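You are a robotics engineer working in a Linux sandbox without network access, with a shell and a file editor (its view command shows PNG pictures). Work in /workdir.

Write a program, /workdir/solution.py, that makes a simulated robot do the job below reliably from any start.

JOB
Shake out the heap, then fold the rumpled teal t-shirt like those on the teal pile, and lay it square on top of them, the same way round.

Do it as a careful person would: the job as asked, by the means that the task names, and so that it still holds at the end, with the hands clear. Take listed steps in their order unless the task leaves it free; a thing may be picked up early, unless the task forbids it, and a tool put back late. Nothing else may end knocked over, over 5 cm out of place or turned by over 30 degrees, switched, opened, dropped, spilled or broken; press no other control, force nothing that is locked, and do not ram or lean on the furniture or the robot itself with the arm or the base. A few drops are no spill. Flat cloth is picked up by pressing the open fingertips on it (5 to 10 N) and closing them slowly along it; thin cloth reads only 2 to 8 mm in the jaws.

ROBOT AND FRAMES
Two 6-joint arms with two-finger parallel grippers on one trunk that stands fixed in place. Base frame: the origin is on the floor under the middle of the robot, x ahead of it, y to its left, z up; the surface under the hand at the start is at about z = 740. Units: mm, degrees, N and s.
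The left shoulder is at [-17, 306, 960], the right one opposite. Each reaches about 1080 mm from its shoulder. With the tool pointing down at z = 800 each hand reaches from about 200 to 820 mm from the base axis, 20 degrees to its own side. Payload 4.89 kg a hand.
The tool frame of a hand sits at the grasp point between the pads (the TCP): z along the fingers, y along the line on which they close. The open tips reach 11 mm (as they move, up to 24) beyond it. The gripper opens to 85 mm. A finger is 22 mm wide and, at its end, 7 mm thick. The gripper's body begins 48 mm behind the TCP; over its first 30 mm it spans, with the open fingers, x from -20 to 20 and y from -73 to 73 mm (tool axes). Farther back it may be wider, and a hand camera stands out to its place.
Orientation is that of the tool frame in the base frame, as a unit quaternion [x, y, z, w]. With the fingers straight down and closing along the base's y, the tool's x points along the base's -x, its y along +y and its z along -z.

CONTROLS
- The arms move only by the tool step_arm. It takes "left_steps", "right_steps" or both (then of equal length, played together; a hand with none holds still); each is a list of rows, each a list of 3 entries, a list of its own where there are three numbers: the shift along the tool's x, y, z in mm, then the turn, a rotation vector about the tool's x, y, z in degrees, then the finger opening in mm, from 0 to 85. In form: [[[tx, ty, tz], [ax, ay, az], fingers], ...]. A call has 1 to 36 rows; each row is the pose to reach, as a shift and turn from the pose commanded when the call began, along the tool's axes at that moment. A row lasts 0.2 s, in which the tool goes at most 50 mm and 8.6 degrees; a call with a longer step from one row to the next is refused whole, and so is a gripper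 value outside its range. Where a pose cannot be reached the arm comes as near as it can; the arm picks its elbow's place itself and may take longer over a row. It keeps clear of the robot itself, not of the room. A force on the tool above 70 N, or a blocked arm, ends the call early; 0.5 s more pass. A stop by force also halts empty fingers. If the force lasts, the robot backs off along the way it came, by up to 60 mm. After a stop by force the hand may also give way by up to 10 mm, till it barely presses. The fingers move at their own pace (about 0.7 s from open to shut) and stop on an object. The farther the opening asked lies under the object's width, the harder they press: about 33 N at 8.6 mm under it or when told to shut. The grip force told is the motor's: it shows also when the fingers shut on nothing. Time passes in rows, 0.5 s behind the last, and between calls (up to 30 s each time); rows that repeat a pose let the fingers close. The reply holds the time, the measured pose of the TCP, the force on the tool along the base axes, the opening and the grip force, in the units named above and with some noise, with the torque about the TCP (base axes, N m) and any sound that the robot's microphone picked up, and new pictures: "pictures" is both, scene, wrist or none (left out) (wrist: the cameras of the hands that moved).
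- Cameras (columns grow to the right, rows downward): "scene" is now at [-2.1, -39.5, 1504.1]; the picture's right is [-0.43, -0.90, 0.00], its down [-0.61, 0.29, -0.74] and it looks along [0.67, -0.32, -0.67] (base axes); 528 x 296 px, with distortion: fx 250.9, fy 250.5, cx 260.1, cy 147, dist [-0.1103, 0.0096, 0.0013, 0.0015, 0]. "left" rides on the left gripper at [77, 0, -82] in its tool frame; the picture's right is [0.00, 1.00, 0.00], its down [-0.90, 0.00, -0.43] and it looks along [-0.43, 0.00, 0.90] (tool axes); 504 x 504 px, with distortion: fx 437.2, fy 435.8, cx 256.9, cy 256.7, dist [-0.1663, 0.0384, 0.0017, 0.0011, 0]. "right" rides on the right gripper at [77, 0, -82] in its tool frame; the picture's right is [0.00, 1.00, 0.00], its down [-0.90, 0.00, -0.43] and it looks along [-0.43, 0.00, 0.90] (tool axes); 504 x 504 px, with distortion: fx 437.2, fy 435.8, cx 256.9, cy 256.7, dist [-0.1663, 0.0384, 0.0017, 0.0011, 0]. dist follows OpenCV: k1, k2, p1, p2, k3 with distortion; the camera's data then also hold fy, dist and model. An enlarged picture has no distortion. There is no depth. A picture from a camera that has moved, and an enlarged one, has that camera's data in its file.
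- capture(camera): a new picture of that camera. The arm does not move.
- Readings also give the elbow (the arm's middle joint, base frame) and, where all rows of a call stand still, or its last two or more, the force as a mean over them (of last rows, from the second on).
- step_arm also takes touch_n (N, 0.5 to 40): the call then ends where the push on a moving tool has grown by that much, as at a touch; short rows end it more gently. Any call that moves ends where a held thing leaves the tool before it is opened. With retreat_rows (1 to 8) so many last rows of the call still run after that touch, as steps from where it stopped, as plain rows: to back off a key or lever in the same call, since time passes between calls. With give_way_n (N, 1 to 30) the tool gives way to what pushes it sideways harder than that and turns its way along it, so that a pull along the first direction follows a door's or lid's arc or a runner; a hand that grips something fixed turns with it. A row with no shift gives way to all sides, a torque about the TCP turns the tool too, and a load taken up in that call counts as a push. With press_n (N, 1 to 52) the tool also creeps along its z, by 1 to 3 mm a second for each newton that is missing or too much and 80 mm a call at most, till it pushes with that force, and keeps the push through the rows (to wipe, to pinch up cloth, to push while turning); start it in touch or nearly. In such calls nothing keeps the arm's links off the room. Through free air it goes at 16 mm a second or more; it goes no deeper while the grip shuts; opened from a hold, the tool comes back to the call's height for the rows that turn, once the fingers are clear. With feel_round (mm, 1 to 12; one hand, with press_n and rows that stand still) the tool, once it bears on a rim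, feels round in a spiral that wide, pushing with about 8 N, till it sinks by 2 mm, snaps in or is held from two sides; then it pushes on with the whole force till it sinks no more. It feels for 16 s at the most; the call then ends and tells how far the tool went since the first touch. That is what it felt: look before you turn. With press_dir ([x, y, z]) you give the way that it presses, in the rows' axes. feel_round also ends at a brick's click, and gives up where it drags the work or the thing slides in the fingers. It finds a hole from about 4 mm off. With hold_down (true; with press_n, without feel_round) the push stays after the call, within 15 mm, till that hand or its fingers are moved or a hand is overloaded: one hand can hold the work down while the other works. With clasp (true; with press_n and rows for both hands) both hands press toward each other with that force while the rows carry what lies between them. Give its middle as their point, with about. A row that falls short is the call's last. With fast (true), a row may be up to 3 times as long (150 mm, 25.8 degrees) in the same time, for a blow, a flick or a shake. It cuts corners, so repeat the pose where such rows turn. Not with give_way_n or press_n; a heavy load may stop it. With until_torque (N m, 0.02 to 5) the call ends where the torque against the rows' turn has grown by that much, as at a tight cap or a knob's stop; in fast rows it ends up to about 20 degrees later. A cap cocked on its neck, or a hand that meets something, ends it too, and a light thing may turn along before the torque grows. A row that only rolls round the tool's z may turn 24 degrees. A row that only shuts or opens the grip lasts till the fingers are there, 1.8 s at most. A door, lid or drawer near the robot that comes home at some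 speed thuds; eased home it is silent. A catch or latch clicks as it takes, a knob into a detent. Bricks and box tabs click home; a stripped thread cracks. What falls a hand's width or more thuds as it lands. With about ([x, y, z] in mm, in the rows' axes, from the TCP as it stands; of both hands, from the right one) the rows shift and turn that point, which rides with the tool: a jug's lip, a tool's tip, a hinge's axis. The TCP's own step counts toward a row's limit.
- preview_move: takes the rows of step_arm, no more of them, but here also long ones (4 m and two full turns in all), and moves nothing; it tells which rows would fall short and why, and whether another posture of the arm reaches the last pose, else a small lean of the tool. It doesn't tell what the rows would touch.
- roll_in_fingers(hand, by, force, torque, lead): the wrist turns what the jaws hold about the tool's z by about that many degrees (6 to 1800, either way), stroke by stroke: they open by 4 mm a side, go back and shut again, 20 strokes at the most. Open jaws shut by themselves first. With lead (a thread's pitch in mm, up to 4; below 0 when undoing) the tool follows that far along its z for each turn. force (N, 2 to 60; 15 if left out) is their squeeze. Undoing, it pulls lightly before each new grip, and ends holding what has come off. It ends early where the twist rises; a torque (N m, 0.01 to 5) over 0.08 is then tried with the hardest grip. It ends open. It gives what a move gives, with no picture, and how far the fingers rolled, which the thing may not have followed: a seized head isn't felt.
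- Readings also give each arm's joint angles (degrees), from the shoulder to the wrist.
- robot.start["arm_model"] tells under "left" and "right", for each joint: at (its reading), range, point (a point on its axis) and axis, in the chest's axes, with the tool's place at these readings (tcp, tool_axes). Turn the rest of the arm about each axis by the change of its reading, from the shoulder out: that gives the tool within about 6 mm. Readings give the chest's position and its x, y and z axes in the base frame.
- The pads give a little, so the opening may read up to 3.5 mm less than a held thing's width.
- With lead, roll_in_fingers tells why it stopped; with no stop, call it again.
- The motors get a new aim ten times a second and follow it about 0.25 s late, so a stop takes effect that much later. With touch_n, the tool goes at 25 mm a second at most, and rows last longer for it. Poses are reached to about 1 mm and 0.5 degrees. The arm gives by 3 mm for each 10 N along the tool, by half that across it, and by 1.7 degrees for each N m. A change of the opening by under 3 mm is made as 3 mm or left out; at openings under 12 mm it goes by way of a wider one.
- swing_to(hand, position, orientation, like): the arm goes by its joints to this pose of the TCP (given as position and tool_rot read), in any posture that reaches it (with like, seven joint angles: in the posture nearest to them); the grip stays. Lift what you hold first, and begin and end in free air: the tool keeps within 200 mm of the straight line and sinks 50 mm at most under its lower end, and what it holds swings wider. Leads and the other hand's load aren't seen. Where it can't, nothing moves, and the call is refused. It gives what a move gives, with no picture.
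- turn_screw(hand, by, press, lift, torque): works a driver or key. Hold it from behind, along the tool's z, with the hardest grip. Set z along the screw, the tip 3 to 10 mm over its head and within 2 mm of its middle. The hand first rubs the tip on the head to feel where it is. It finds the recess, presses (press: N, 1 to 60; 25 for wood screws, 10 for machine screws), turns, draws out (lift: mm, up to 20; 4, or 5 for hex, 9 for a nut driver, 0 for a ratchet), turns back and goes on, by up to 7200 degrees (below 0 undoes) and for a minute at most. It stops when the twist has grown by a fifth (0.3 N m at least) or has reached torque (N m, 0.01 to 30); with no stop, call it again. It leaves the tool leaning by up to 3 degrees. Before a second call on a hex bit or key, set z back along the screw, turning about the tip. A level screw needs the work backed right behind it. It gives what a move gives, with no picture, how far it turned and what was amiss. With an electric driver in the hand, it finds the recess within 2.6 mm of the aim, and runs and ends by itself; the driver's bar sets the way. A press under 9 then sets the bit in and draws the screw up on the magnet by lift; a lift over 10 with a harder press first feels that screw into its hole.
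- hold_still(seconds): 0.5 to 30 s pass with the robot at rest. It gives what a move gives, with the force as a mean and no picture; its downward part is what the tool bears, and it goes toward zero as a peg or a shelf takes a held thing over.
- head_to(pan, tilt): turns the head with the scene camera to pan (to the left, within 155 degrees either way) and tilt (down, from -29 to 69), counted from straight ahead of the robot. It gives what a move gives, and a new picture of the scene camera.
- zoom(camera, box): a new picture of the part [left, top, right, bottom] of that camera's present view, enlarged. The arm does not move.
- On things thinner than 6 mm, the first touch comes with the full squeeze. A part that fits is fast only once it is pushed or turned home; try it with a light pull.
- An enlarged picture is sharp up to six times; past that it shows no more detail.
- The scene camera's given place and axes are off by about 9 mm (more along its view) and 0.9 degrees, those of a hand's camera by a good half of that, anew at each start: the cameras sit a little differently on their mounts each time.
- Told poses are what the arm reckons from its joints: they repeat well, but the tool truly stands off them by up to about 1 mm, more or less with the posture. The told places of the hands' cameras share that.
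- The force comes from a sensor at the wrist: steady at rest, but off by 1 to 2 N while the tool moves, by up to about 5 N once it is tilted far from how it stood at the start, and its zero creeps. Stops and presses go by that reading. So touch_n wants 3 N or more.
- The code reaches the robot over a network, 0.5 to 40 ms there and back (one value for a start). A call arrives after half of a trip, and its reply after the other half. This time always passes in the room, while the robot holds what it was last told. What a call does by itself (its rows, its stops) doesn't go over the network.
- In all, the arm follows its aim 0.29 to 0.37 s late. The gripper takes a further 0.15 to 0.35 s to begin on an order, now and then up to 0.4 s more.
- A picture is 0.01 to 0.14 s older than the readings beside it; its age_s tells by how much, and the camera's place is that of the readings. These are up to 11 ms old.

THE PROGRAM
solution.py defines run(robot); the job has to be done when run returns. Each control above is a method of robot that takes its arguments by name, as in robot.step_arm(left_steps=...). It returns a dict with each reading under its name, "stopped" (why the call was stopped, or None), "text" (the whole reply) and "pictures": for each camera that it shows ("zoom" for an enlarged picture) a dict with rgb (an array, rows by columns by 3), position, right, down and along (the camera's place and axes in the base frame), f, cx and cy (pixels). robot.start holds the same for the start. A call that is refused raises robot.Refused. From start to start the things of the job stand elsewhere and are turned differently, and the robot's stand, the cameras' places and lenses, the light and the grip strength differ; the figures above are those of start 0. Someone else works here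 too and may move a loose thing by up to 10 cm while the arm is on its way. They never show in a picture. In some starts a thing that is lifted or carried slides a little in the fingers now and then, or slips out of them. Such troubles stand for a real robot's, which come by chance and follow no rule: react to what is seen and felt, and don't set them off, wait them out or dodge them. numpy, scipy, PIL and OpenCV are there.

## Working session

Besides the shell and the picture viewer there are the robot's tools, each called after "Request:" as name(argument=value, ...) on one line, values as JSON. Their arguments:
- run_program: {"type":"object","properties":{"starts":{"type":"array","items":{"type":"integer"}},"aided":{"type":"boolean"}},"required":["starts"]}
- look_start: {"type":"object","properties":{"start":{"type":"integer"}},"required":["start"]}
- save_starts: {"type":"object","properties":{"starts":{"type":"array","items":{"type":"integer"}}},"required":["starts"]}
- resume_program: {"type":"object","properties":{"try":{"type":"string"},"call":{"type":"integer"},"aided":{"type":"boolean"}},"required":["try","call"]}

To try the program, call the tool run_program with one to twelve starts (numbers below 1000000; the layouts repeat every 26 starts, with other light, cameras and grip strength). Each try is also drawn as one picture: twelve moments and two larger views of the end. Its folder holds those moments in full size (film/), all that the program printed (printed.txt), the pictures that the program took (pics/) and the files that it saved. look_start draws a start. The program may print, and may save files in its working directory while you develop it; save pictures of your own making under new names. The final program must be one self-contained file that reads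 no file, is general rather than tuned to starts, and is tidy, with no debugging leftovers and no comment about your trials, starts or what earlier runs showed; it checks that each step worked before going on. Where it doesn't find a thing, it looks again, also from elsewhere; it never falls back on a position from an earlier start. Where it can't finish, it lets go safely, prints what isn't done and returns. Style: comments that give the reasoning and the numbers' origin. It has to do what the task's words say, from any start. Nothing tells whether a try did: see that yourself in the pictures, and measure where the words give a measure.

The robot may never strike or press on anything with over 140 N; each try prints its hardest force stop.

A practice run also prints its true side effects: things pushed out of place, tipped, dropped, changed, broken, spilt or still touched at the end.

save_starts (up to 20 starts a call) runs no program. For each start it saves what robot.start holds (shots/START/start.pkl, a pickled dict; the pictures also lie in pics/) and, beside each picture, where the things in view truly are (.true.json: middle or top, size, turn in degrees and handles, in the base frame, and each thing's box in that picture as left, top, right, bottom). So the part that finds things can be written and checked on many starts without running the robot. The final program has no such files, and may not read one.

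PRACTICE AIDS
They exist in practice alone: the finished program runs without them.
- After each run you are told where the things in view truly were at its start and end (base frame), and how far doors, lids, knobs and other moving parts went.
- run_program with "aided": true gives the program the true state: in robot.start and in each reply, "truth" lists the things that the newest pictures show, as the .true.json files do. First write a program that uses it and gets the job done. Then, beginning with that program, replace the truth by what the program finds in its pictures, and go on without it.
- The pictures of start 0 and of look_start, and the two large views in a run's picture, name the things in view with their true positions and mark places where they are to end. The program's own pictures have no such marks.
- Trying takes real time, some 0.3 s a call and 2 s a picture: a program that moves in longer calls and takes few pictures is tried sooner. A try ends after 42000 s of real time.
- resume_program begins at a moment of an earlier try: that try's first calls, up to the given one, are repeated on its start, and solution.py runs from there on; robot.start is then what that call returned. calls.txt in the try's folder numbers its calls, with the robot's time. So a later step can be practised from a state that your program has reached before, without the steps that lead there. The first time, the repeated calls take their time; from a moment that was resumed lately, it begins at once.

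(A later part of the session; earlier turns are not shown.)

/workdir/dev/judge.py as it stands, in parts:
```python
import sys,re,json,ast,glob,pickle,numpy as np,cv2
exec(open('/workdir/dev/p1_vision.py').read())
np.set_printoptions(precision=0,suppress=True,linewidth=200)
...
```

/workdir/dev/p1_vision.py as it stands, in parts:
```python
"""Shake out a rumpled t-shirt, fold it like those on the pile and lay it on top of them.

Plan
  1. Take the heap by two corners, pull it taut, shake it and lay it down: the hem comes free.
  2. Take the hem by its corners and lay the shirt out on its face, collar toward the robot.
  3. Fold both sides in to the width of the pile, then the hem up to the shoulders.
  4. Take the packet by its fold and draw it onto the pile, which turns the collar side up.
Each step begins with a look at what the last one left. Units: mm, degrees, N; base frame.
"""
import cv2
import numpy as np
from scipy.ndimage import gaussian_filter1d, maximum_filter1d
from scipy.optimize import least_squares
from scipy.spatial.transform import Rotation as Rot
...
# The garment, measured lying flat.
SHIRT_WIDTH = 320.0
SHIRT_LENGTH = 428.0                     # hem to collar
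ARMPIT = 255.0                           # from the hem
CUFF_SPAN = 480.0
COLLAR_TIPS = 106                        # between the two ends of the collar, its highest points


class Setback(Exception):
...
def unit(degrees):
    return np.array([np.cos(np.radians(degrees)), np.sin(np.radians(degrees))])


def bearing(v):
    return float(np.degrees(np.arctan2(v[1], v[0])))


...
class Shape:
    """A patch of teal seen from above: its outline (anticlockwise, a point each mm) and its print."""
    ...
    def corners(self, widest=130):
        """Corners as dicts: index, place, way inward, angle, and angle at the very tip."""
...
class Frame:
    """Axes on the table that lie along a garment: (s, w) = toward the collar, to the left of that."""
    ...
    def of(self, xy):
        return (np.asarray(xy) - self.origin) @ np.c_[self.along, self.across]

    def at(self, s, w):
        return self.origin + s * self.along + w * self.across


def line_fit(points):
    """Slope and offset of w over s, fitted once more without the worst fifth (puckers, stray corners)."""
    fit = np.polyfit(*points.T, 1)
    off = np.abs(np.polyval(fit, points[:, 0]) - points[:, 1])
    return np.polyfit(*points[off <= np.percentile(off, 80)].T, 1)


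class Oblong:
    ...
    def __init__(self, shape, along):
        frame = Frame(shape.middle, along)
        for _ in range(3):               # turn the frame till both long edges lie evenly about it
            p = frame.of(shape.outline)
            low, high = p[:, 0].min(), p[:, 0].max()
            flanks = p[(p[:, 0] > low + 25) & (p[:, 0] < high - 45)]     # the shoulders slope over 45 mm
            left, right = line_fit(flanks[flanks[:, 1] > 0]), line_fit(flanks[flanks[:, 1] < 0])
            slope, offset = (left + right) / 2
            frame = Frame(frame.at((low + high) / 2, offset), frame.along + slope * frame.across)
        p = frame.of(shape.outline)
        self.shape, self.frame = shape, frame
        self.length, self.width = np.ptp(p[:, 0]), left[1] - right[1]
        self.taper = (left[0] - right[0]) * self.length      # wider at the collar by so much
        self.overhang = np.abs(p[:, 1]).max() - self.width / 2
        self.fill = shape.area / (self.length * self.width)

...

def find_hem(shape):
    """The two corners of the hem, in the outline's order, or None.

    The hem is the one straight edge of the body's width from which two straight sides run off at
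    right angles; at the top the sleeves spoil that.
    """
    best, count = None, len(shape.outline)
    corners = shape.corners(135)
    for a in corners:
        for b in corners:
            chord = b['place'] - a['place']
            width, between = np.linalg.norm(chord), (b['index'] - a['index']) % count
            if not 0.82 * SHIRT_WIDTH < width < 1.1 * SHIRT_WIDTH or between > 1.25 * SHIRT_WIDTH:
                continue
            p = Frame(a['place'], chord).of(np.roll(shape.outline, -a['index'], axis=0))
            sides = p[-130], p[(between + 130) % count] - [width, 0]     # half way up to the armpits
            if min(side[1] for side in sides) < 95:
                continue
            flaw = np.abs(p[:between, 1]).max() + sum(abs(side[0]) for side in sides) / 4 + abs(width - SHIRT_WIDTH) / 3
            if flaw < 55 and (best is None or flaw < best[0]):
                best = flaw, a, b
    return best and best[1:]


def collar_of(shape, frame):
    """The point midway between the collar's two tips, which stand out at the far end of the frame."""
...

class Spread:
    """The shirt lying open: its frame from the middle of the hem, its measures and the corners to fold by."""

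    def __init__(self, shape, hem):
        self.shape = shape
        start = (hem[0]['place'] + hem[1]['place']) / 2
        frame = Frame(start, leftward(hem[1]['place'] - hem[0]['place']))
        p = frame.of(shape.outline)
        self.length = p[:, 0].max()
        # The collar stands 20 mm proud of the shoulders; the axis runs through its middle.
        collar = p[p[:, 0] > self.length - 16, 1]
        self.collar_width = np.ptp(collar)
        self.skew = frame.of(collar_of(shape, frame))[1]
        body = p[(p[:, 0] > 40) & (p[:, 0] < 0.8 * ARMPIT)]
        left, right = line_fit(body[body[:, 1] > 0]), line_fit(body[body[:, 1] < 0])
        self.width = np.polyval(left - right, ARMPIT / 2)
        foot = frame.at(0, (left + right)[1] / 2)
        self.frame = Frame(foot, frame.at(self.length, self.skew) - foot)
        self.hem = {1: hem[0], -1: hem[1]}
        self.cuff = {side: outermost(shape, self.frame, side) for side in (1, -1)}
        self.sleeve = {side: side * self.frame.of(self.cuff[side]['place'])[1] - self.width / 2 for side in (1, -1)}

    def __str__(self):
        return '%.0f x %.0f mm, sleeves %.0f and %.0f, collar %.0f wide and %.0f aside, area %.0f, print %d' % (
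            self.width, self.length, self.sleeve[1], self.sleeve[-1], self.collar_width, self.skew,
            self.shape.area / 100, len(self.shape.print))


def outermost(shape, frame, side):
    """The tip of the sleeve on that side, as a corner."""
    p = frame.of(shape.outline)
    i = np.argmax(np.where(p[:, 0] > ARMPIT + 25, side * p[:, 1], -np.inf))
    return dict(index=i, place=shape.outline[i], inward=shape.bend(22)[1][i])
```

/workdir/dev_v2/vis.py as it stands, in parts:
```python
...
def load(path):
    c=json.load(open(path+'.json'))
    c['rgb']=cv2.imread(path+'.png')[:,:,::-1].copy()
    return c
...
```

View /workdir/view/a.png

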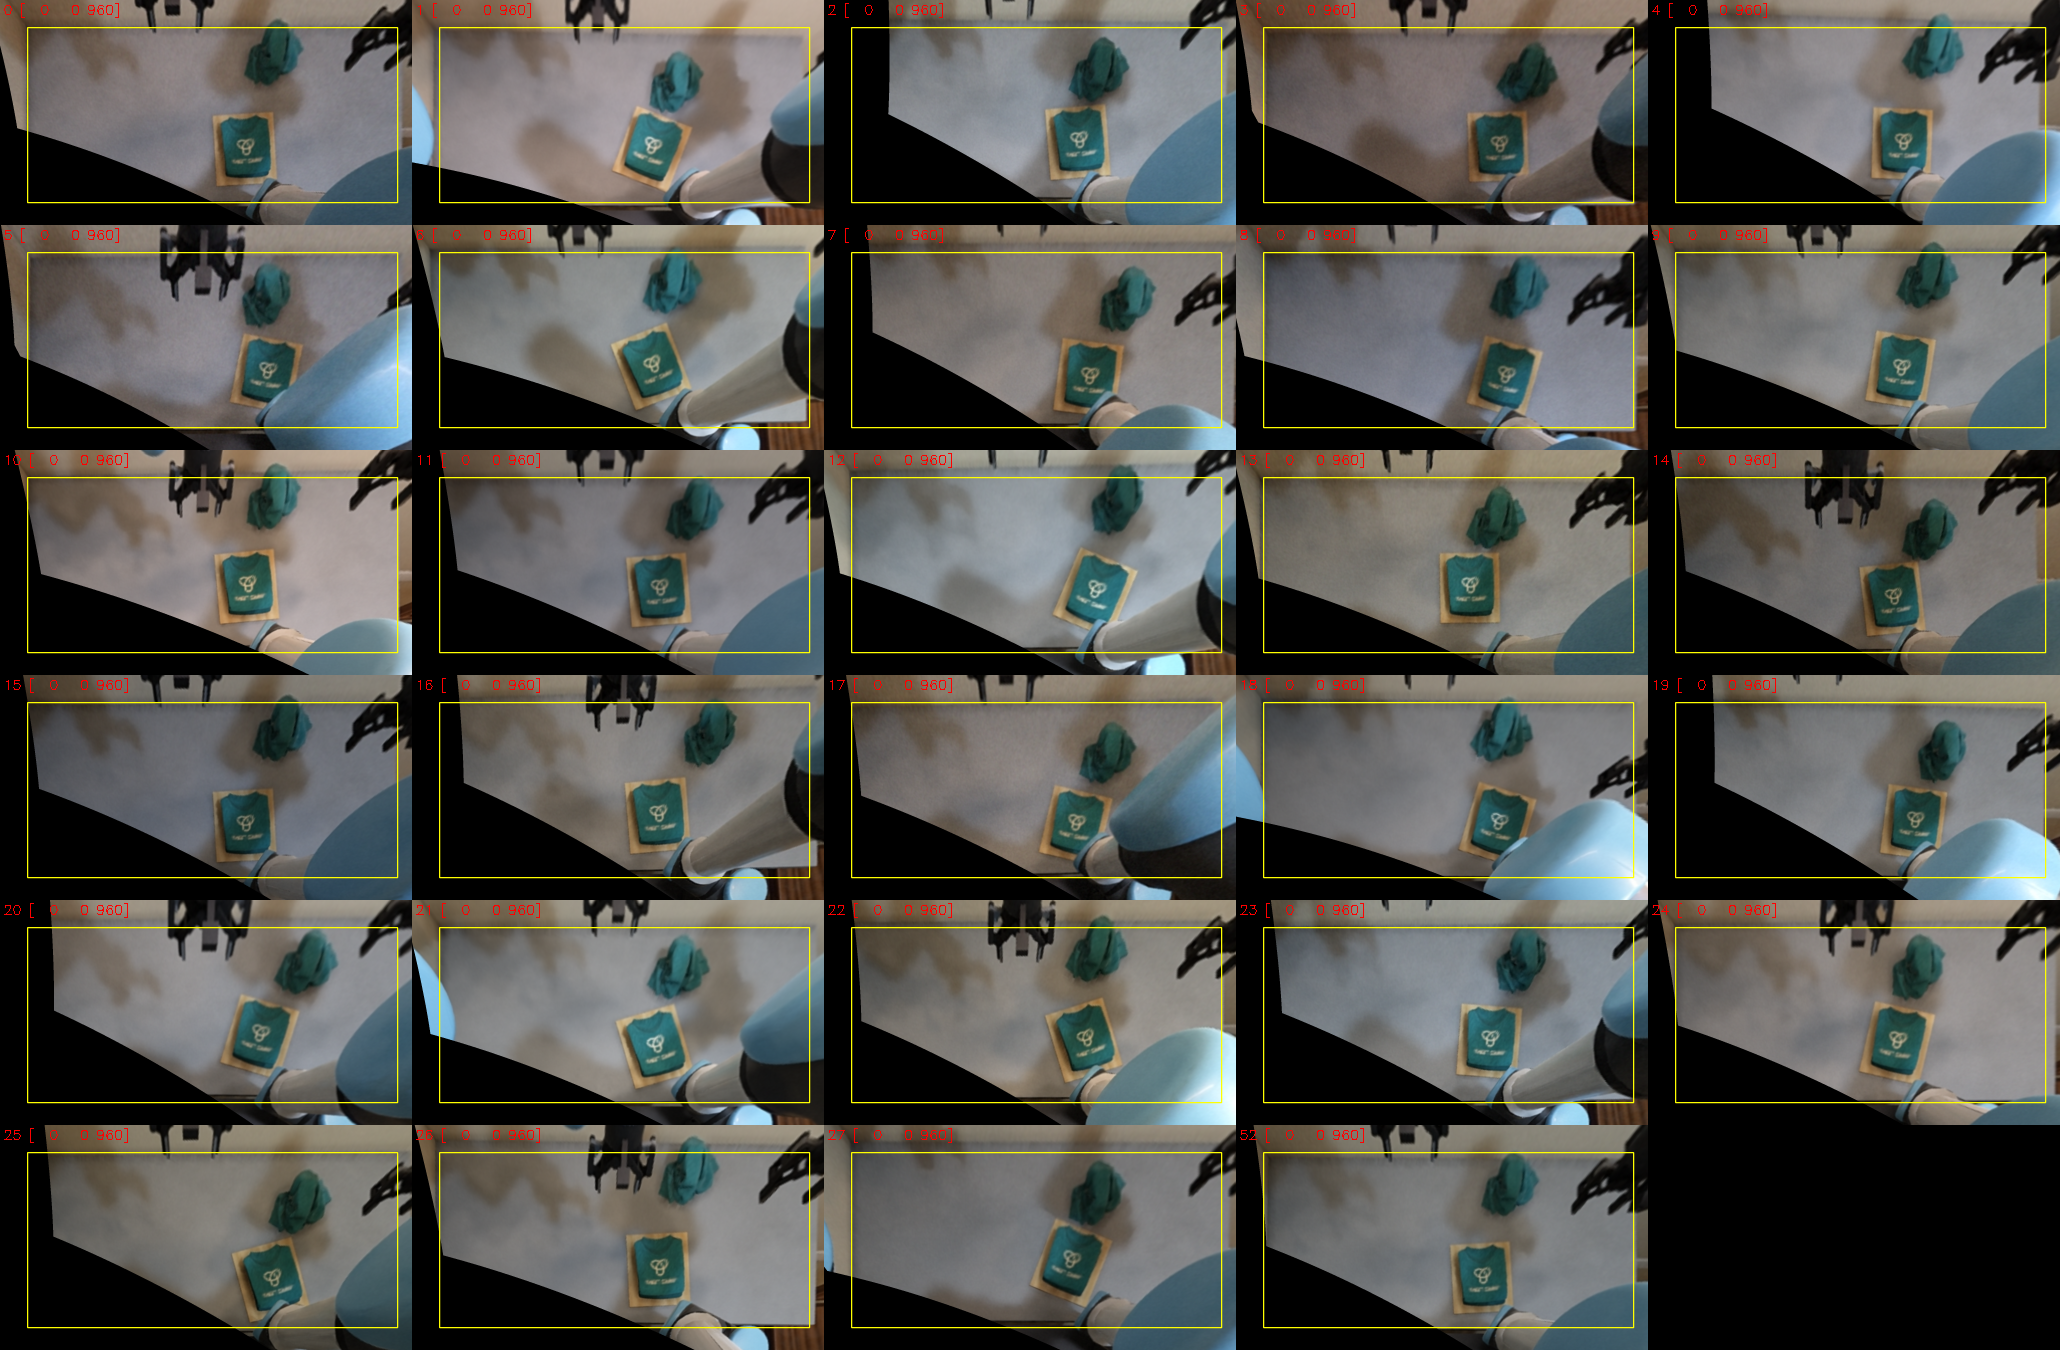

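```bash
cd /workdir; rm -rf dev_v3; cp -r dev dev_v3; python3 - <<'E'
p='dev/p1_vision.py'; s=open(p).read()
a=s.index('import cv2')
s='''"""Shake out a rumpled t-shirt, fold it like those on the pile and lay it on top of them.

Plan
  1. Take the heap by two corners, pull it taut, shake it and lay it down: the hem comes free.
  2. Take the hem and lay the shirt out face up, its collar away from the robot.
  3. For each side, lift the line of the fold till the side hangs free, and lay it back down
     on top of that side. This leaves a strip as wide as the pile, the sleeves underneath.
  4. Lift the strip where it is to be folded across, so that it hangs double, and draw it onto
     the pile with the collar half uppermost.
Every step ends with a look, and what is seen decides the next step; so a slip or a shirt that
someone has moved only costs a repeat. Units: mm, degrees, N; base frame.
"""
'''+s[a:]
s=s.replace("SHIRT_WIDTH = 320.0\n","SHIRT_WIDTH = 316.0\n")
s=s.replace("CUFF_SPAN = 480.0\n","CUFF_SPAN = 480.0                        # with the sleeves spread; pulled taut they span 510\n")
s=s.replace("COLLAR_TIPS = 106                        # between the two ends of the collar, its highest points\n","COLLAR_TIPS = 106                        # between the two ends of the collar, its highest points\nPRINT_MIDDLE = 290.0                     # from the hem; the print covers some 3500 square mm\n")
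a=s.index("        self.taper = "); b=s.index("def find_hem")
s=s[:a]+'''        sides = np.where(p[:, 1] > 0, p[:, 1] - np.polyval(left, p[:, 0]), np.polyval(right, p[:, 0]) - p[:, 1])
        self.overhang = sides.max()      # how far anything stands out beyond the straight sides


'''+s[b:]
s=s.replace("0.82 * SHIRT_WIDTH < width < 1.1 * SHIRT_WIDTH","0.8 * SHIRT_WIDTH < width < 1.12 * SHIRT_WIDTH").replace("corners = shape.corners(135)","corners = shape.corners(140)")
a=s.index("class Spread:")
s=s[:a]+'''class Spread:
    """A shape read as the shirt with its collar away from the robot, its sides open or folded under.

    The frame starts at the middle of the hem. straight tells whether the reading fits: the shirt
    lies face up at its full length, with a straight hem.
    """

    def __init__(self, shape):
        frame = Frame(shape.middle, unit(0))
        for _ in range(3):
            frame = Frame(collar_of(shape, frame), frame.along)
            p = frame.of(shape.outline)
            foot = p[:, 0].min()
            # Between the hem's corners, which may be tucked in, and the sleeves.
            body = p[(p[:, 0] > foot + 60) & (p[:, 0] < foot + 0.8 * ARMPIT)]
            hem = p[(p[:, 0] < foot + 60) & (np.abs(p[:, 1]) < 65)]
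            if min((body[:, 1] > 0).sum(), (body[:, 1] < 0).sum(), len(hem)) < 50:
                self.straight = False
                return
            edges = {side: line_fit(body[side * body[:, 1] > 0]) for side in (1, -1)}
            hem_line = line_fit(hem[:, ::-1])
            slope = np.median([edges[1][0], edges[-1][0], -hem_line[0]])
            turned = frame.along + slope * frame.across
            frame, last = Frame(frame.origin, turned), frame
        # A side that is still open lies half a width from the axis, which fixes the axis best.
        waist = foot + ARMPIT / 2
        halves = {side: side * np.polyval(edge, waist) for side, edge in edges.items()}
        aside = [side * (half - SHIRT_WIDTH / 2) for side, half in halves.items() if half > 0.44 * SHIRT_WIDTH]
        along = last.origin - last.at(waist, np.mean(aside)) if aside else frame.along
        self.shape, self.length = shape, -hem_line[1]
        self.frame = Frame(last.origin - self.length * along / np.linalg.norm(along), along)
        self.reach = {side: (side * self.frame.of(shape.outline)[:, 1]).max() for side in (1, -1)}
        mark = self.frame.of(shape.print).mean(axis=0) if len(shape.print) > 1000 else np.zeros(2)
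        self.straight = (abs(self.length - SHIRT_LENGTH) < 17 and abs(bearing(along)) < 20
                         and np.linalg.norm(mark - [PRINT_MIDDLE, 0]) < 35
                         and max(halves.values()) < 0.57 * SHIRT_WIDTH and abs(hem_line[0]) < 0.15
                         and np.abs(np.polyval(hem_line, hem[:, 1]) - hem[:, 0]).max() < 10)

    def end(self, sign, w):
        """s of the shoulder (+1) or the hem (-1), where it is most drawn in within 15 mm of w."""
        p = self.frame.of(self.shape.outline)
        p = p[sign * (p[:, 0] - self.length / 2) > 0.3 * self.length]
        nearest = p[np.argsort(np.abs(p[:, 1] - w))[:30], 0]
        return sign * (sign * nearest).min()
'''
open(p,'w').write(s)
E
python3 - <<'E'
import glob,pickle,numpy as np
exec(open('/workdir/dev/p1_vision.py').read())
for f in sorted(glob.glob('/workdir/runs/01[013]_*/shape*.pkl')):
    sh=Shape(*pickle.load(open(f,'rb')))
    if sh.middle[1]<-150: continue
    sp=Spread(sh); hem=find_hem(sh) is not None
    if hasattr(sp,'frame'):
        m=sp.frame.of(sh.print).mean(0) if len(sh.print) else 0
        if sp.length>390: print(f[14:].replace('start','').replace('/shape',' ')[:-4],'OK ' if sp.straight else 'no ','hem' if hem else '   ','L %.0f b %.1f'%(sp.length,bearing(sp.frame.along)),'reach %.0f %.0f'%(sp.reach[1],sp.reach[-1]),np.round(m),'ends',[round(sp.end(a,w)) for a in (-1,1) for w in (88,-88)])
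        elif sp.straight: print('??',f)
E
```

```text
010_0 04 OK  hem L 414 b 1.1 reach 183 244 [273.   7.] ends [2, -4, 384, 387]
010_0 08 OK  hem L 424 b 1.4 reach 103 249 [285.  -1.] ends [12, 1, 384, 398]
010_0 12 OK      L 417 b 1.9 reach 117 98 [284.   8.] ends [-3, 83, 391, 335]
010_1 04 OK  hem L 430 b -1.9 reach 195 168 [289.   9.] ends [-2, 2, 403, 402]
010_1 08 OK      L 435 b 0.1 reach 105 175 [296.  -0.] ends [87, 3, 405, 410]
010_1 12 OK      L 434 b -0.1 reach 109 101 [296.   7.] ends [-3, 86, 409, 362]
010_10 04 no  hem L 410 b 1.1 reach 180 241 [273.  10.] ends [1, -1, 381, 381]
010_10 08 OK  hem L 422 b 0.2 reach 107 247 [284.   2.] ends [59, 3, 388, 398]
010_10 12 OK      L 414 b -0.9 reach 123 86 [279.  17.] ends [1, 81, 391, 369]
010_11 04 OK  hem L 430 b -2.2 reach 176 178 [292.  13.] ends [-2, 4, 401, 396]
010_11 08 OK  hem L 431 b -1.4 reach 113 180 [295.   6.] ends [25, 3, 404, 399]
010_11 12 OK      L 428 b 1.5 reach 122 92 [292.  13.] ends [2, 82, 406, 359]
010_13 04 OK  hem L 429 b 0.7 reach 174 165 [291.  11.] ends [2, 0, 406, 399]
010_13 08 OK      L 430 b 0.5 reach 178 112 [293.  11.] ends [2, 53, 406, 344]
010_13 12 OK      L 428 b 1.0 reach 115 129 [293.   4.] ends [11, 0, 404, 369]
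010_14 04 no  hem L 399 b 1.2 reach 172 232 [259.   9.] ends [-4, 9, 370, 370]
010_14 08 OK      L 411 b -0.6 reach 111 242 [273.  -1.] ends [82, 10, 379, 385]
010_14 12 OK      L 413 b 5.3 reach 175 90 [279.  24.] ends [4, 59, 399, 351]
010_15 04 OK  hem L 423 b 0.3 reach 180 246 [289.   3.] ends [2, -2, 396, 397]
010_15 08 OK  hem L 431 b -2.6 reach 226 103 [298.   8.] ends [2, 86, 406, 385]
010_15 12 OK      L 427 b -2.9 reach 105 124 [291.  -6.] ends [10, -2, 398, 401]
010_2 04 OK  hem L 428 b -0.4 reach 196 230 [286.  -2.] ends [-1, 0, 394, 398]
010_2 08 OK  hem L 431 b 0.0 reach 110 241 [290.  -4.] ends [86, 2, 402, 407]
010_2 12 OK      L 430 b -0.6 reach 127 101 [291.   4.] ends [-2, 86, 408, 344]
010_3 04 OK  hem L 429 b 1.9 reach 177 244 [288.   5.] ends [3, -1, 396, 407]
010_3 08 OK      L 429 b 2.9 reach 101 252 [292.  -1.] ends [85, 0, 386, 409]
010_3 12 OK      L 425 b 6.1 reach 138 91 [291.  15.] ends [3, 36, 404, 346]
010_6 04 no  hem L 404 b -0.2 reach 179 239 [263.   5.] ends [6, 4, 377, 376]
010_6 08 OK      L 424 b -0.1 reach 114 243 [286.  -2.] ends [84, 4, 394, 399]
010_6 12 OK      L 426 b 5.3 reach 131 102 [286.  15.] ends [15, 85, 411, 341]
010_8 04 no  hem L 399 b 0.5 reach 179 232 [262.   4.] ends [2, -3, 370, 366]
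010_8 08 OK      L 414 b -0.5 reach 112 246 [282.  -1.] ends [13, 2, 384, 387]
010_8 12 OK      L 423 b 2.1 reach 133 89 [288.  15.] ends [11, 84, 405, 344]
010_9 04 OK  hem L 435 b 0.7 reach 179 245 [291.   4.] ends [1, -1, 400, 407]
010_9 08 OK      L 437 b 2.2 reach 214 102 [298.   7.] ends [2, 18, 406, 350]
010_9 12 OK      L 432 b 1.8 reach 108 124 [291.  -5.] ends [11, -3, 399, 415]
011_0 04 OK  hem L 434 b -2.1 reach 219 227 [289.   7.] ends [-1, 2, 398, 406]
011_0 05 OK      L 429 b -2.7 reach 92 234 [287.   1.] ends [85, 2, 344, 403]
011_0 06 OK      L 429 b -1.7 reach 106 87 [292.  11.] ends [6, 65, 389, 347]
011_1 04 OK  hem L 432 b -0.8 reach 203 242 [289.   5.] ends [1, -1, 394, 403]
011_1 05 OK  hem L 432 b 0.9 reach 95 249 [290.  -2.] ends [45, 1, 381, 407]
011_1 06 OK      L 430 b 0.6 reach 105 85 [294.   5.] ends [19, 86, 393, 384]
011_11 04 OK  hem L 436 b -1.2 reach 202 182 [290.  -2.] ends [-1, 2, 388, 406]
011_11 05 OK      L 433 b -2.0 reach 91 195 [290. -12.] ends [42, 3, 362, 407]
011_11 06 no      L 424 b 3.1 reach 112 85 [283.   5.] ends [-4, 85, 374, 371]
011_13 03 OK  hem L 419 b 1.5 reach 241 243 [288.   9.] ends [3, -1, 385, 396]
011_13 04 OK      L 420 b 1.4 reach 88 243 [293.   1.] ends [83, 2, 337, 396]
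011_13 05 OK      L 420 b -0.2 reach 82 112 [290.  -1.] ends [83, 84, 337, 337]
011_14 03 OK  hem L 417 b -2.9 reach 210 171 [290.  11.] ends [0, 3, 397, 398]
011_14 04 OK      L 427 b -1.3 reach 77 171 [294.   0.] ends [53, 6, 358, 408]
011_14 05 OK      L 431 b 1.4 reach 86 88 [298.  14.] ends [59, 36, 345, 345]
011_15 03 OK  hem L 433 b -0.4 reach 184 204 [291.   5.] ends [0, -1, 402, 403]
011_15 04 OK      L 432 b 1.5 reach 94 219 [294.   0.] ends [61, 1, 347, 408]
011_15 05 OK      L 428 b 4.0 reach 106 81 [291.   5.] ends [85, 56, 376, 373]
011_2 04 OK  hem L 436 b -0.9 reach 234 237 [294.   4.] ends [-1, 3, 403, 409]
011_2 05 OK      L 434 b -1.1 reach 85 246 [294.  -4.] ends [27, 5, 348, 411]
011_2 06 no      L 425 b 2.2 reach 109 79 [293.  14.] ends [84, 46, 340, 376]
011_3 03 OK  hem L 415 b 2.4 reach 217 244 [291.  -2.] ends [3, -2, 395, 402]
011_3 04 OK      L 421 b 1.1 reach 104 240 [289.   2.] ends [84, 1, 338, 403]
011_3 05 OK      L 419 b 4.5 reach 110 87 [288.  13.] ends [1, 72, 392, 375]
011_6 03 no  hem L 407 b -6.4 reach 247 161 [283.  22.] ends [-7, 8, 392, 393]
011_6 04 OK  hem L 419 b -5.2 reach 110 173 [280.   5.] ends [55, 2, 336, 399]
011_6 05 no      L 423 b -0.6 reach 142 84 [288.  16.] ends [4, 30, 339, 368]
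011_8 03 OK  hem L 430 b 0.9 reach 177 241 [292.   6.] ends [2, -1, 401, 403]
011_8 04 OK      L 429 b 0.8 reach 89 248 [293.   0.] ends [85, 1, 346, 407]
011_8 05 no      L 425 b 2.6 reach 101 80 [292.  11.] ends [75, 50, 368, 375]
013_0 03 OK  hem L 434 b -0.8 reach 219 169 [292.   8.] ends [-2, 2, 402, 407]
013_0 04 OK  hem L 434 b 1.1 reach 103 169 [294.   4.] ends [65, 3, 388, 408]
013_0 05 OK      L 430 b 3.7 reach 114 92 [293.  10.] ends [1, 85, 403, 346]
013_1 03 OK  hem L 421 b -3.7 reach 215 175 [288.  24.] ends [-4, 5, 403, 394]
013_10 03 OK  hem L 435 b 0.2 reach 164 196 [290.   6.] ends [0, 2, 405, 409]
013_10 04 OK      L 432 b -0.0 reach 93 208 [291.   2.] ends [78, 2, 346, 410]
013_10 05 OK      L 432 b 2.8 reach 110 86 [295.  13.] ends [2, 45, 398, 362]
013_11 03 OK  hem L 427 b -0.8 reach 230 235 [292.   4.] ends [-1, 2, 396, 407]
013_11 04 OK      L 427 b 0.7 reach 95 244 [293.  -1.] ends [50, 2, 377, 409]
013_11 05 OK      L 426 b 2.1 reach 102 93 [294.   1.] ends [84, 85, 381, 341]
013_13 03 OK  hem L 433 b 0.1 reach 208 199 [292.   4.] ends [1, 1, 405, 408]
013_13 04 OK      L 431 b 2.1 reach 98 202 [294.   1.] ends [86, 1, 345, 409]
013_13 05 OK      L 430 b 1.6 reach 98 92 [295.   1.] ends [17, 53, 360, 344]
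013_14 03 OK  hem L 433 b -1.9 reach 195 230 [290.  10.] ends [-1, 3, 406, 403]
013_14 04 OK      L 431 b 0.2 reach 99 244 [292.   2.] ends [85, 0, 346, 407]
013_14 05 OK      L 428 b -1.4 reach 98 96 [291.   2.] ends [34, 86, 390, 344]
013_15 03 OK  hem L 433 b -0.6 reach 199 227 [291.   3.] ends [3, 0, 403, 408]
013_15 04 OK      L 431 b 1.0 reach 102 233 [291.  -3.] ends [86, 0, 346, 410]
013_15 05 OK      L 428 b 0.8 reach 103 96 [292.   0.] ends [13, 85, 392, 343]
013_2 03 OK  hem L 432 b -2.1 reach 184 172 [289.  10.] ends [-3, 5, 401, 404]
013_2 04 OK      L 432 b -0.9 reach 99 184 [291.   5.] ends [86, 3, 394, 407]
013_2 05 OK      L 427 b 0.2 reach 105 93 [292.  13.] ends [48, 51, 404, 343]
013_3 03 OK  hem L 417 b -1.5 reach 195 187 [282.   7.] ends [-2, 3, 388, 395]
013_3 04 OK      L 425 b -1.5 reach 99 188 [291.   2.] ends [84, 4, 341, 408]
013_3 05 OK      L 427 b -2.2 reach 98 94 [295.   5.] ends [84, 43, 374, 342]
013_6 03 OK  hem L 433 b -2.9 reach 205 162 [292.  10.] ends [-1, 3, 402, 408]
013_6 04 OK      L 433 b -2.3 reach 95 164 [296.   3.] ends [86, 4, 347, 412]
013_6 05 OK      L 430 b 3.1 reach 106 90 [295.  13.] ends [7, 40, 403, 371]
013_8 03 OK  hem L 433 b -2.3 reach 229 184 [290.   5.] ends [-3, 2, 404, 404]
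013_8 04 OK      L 433 b -3.0 reach 93 188 [290.   2.] ends [54, 6, 347, 407]
013_8 05 OK      L 427 b 0.9 reach 123 89 [292.  19.] ends [1, 36, 399, 369]
013_9 03 OK  hem L 432 b 0.1 reach 189 204 [290.   3.] ends [0, 1, 400, 408]
013_9 04 OK  hem L 433 b 3.5 reach 99 219 [293.  -2.] ends [86, 1, 347, 411]
013_9 05 OK      L 432 b 5.0 reach 108 93 [292.   3.] ends [0, 86, 368, 385]
```

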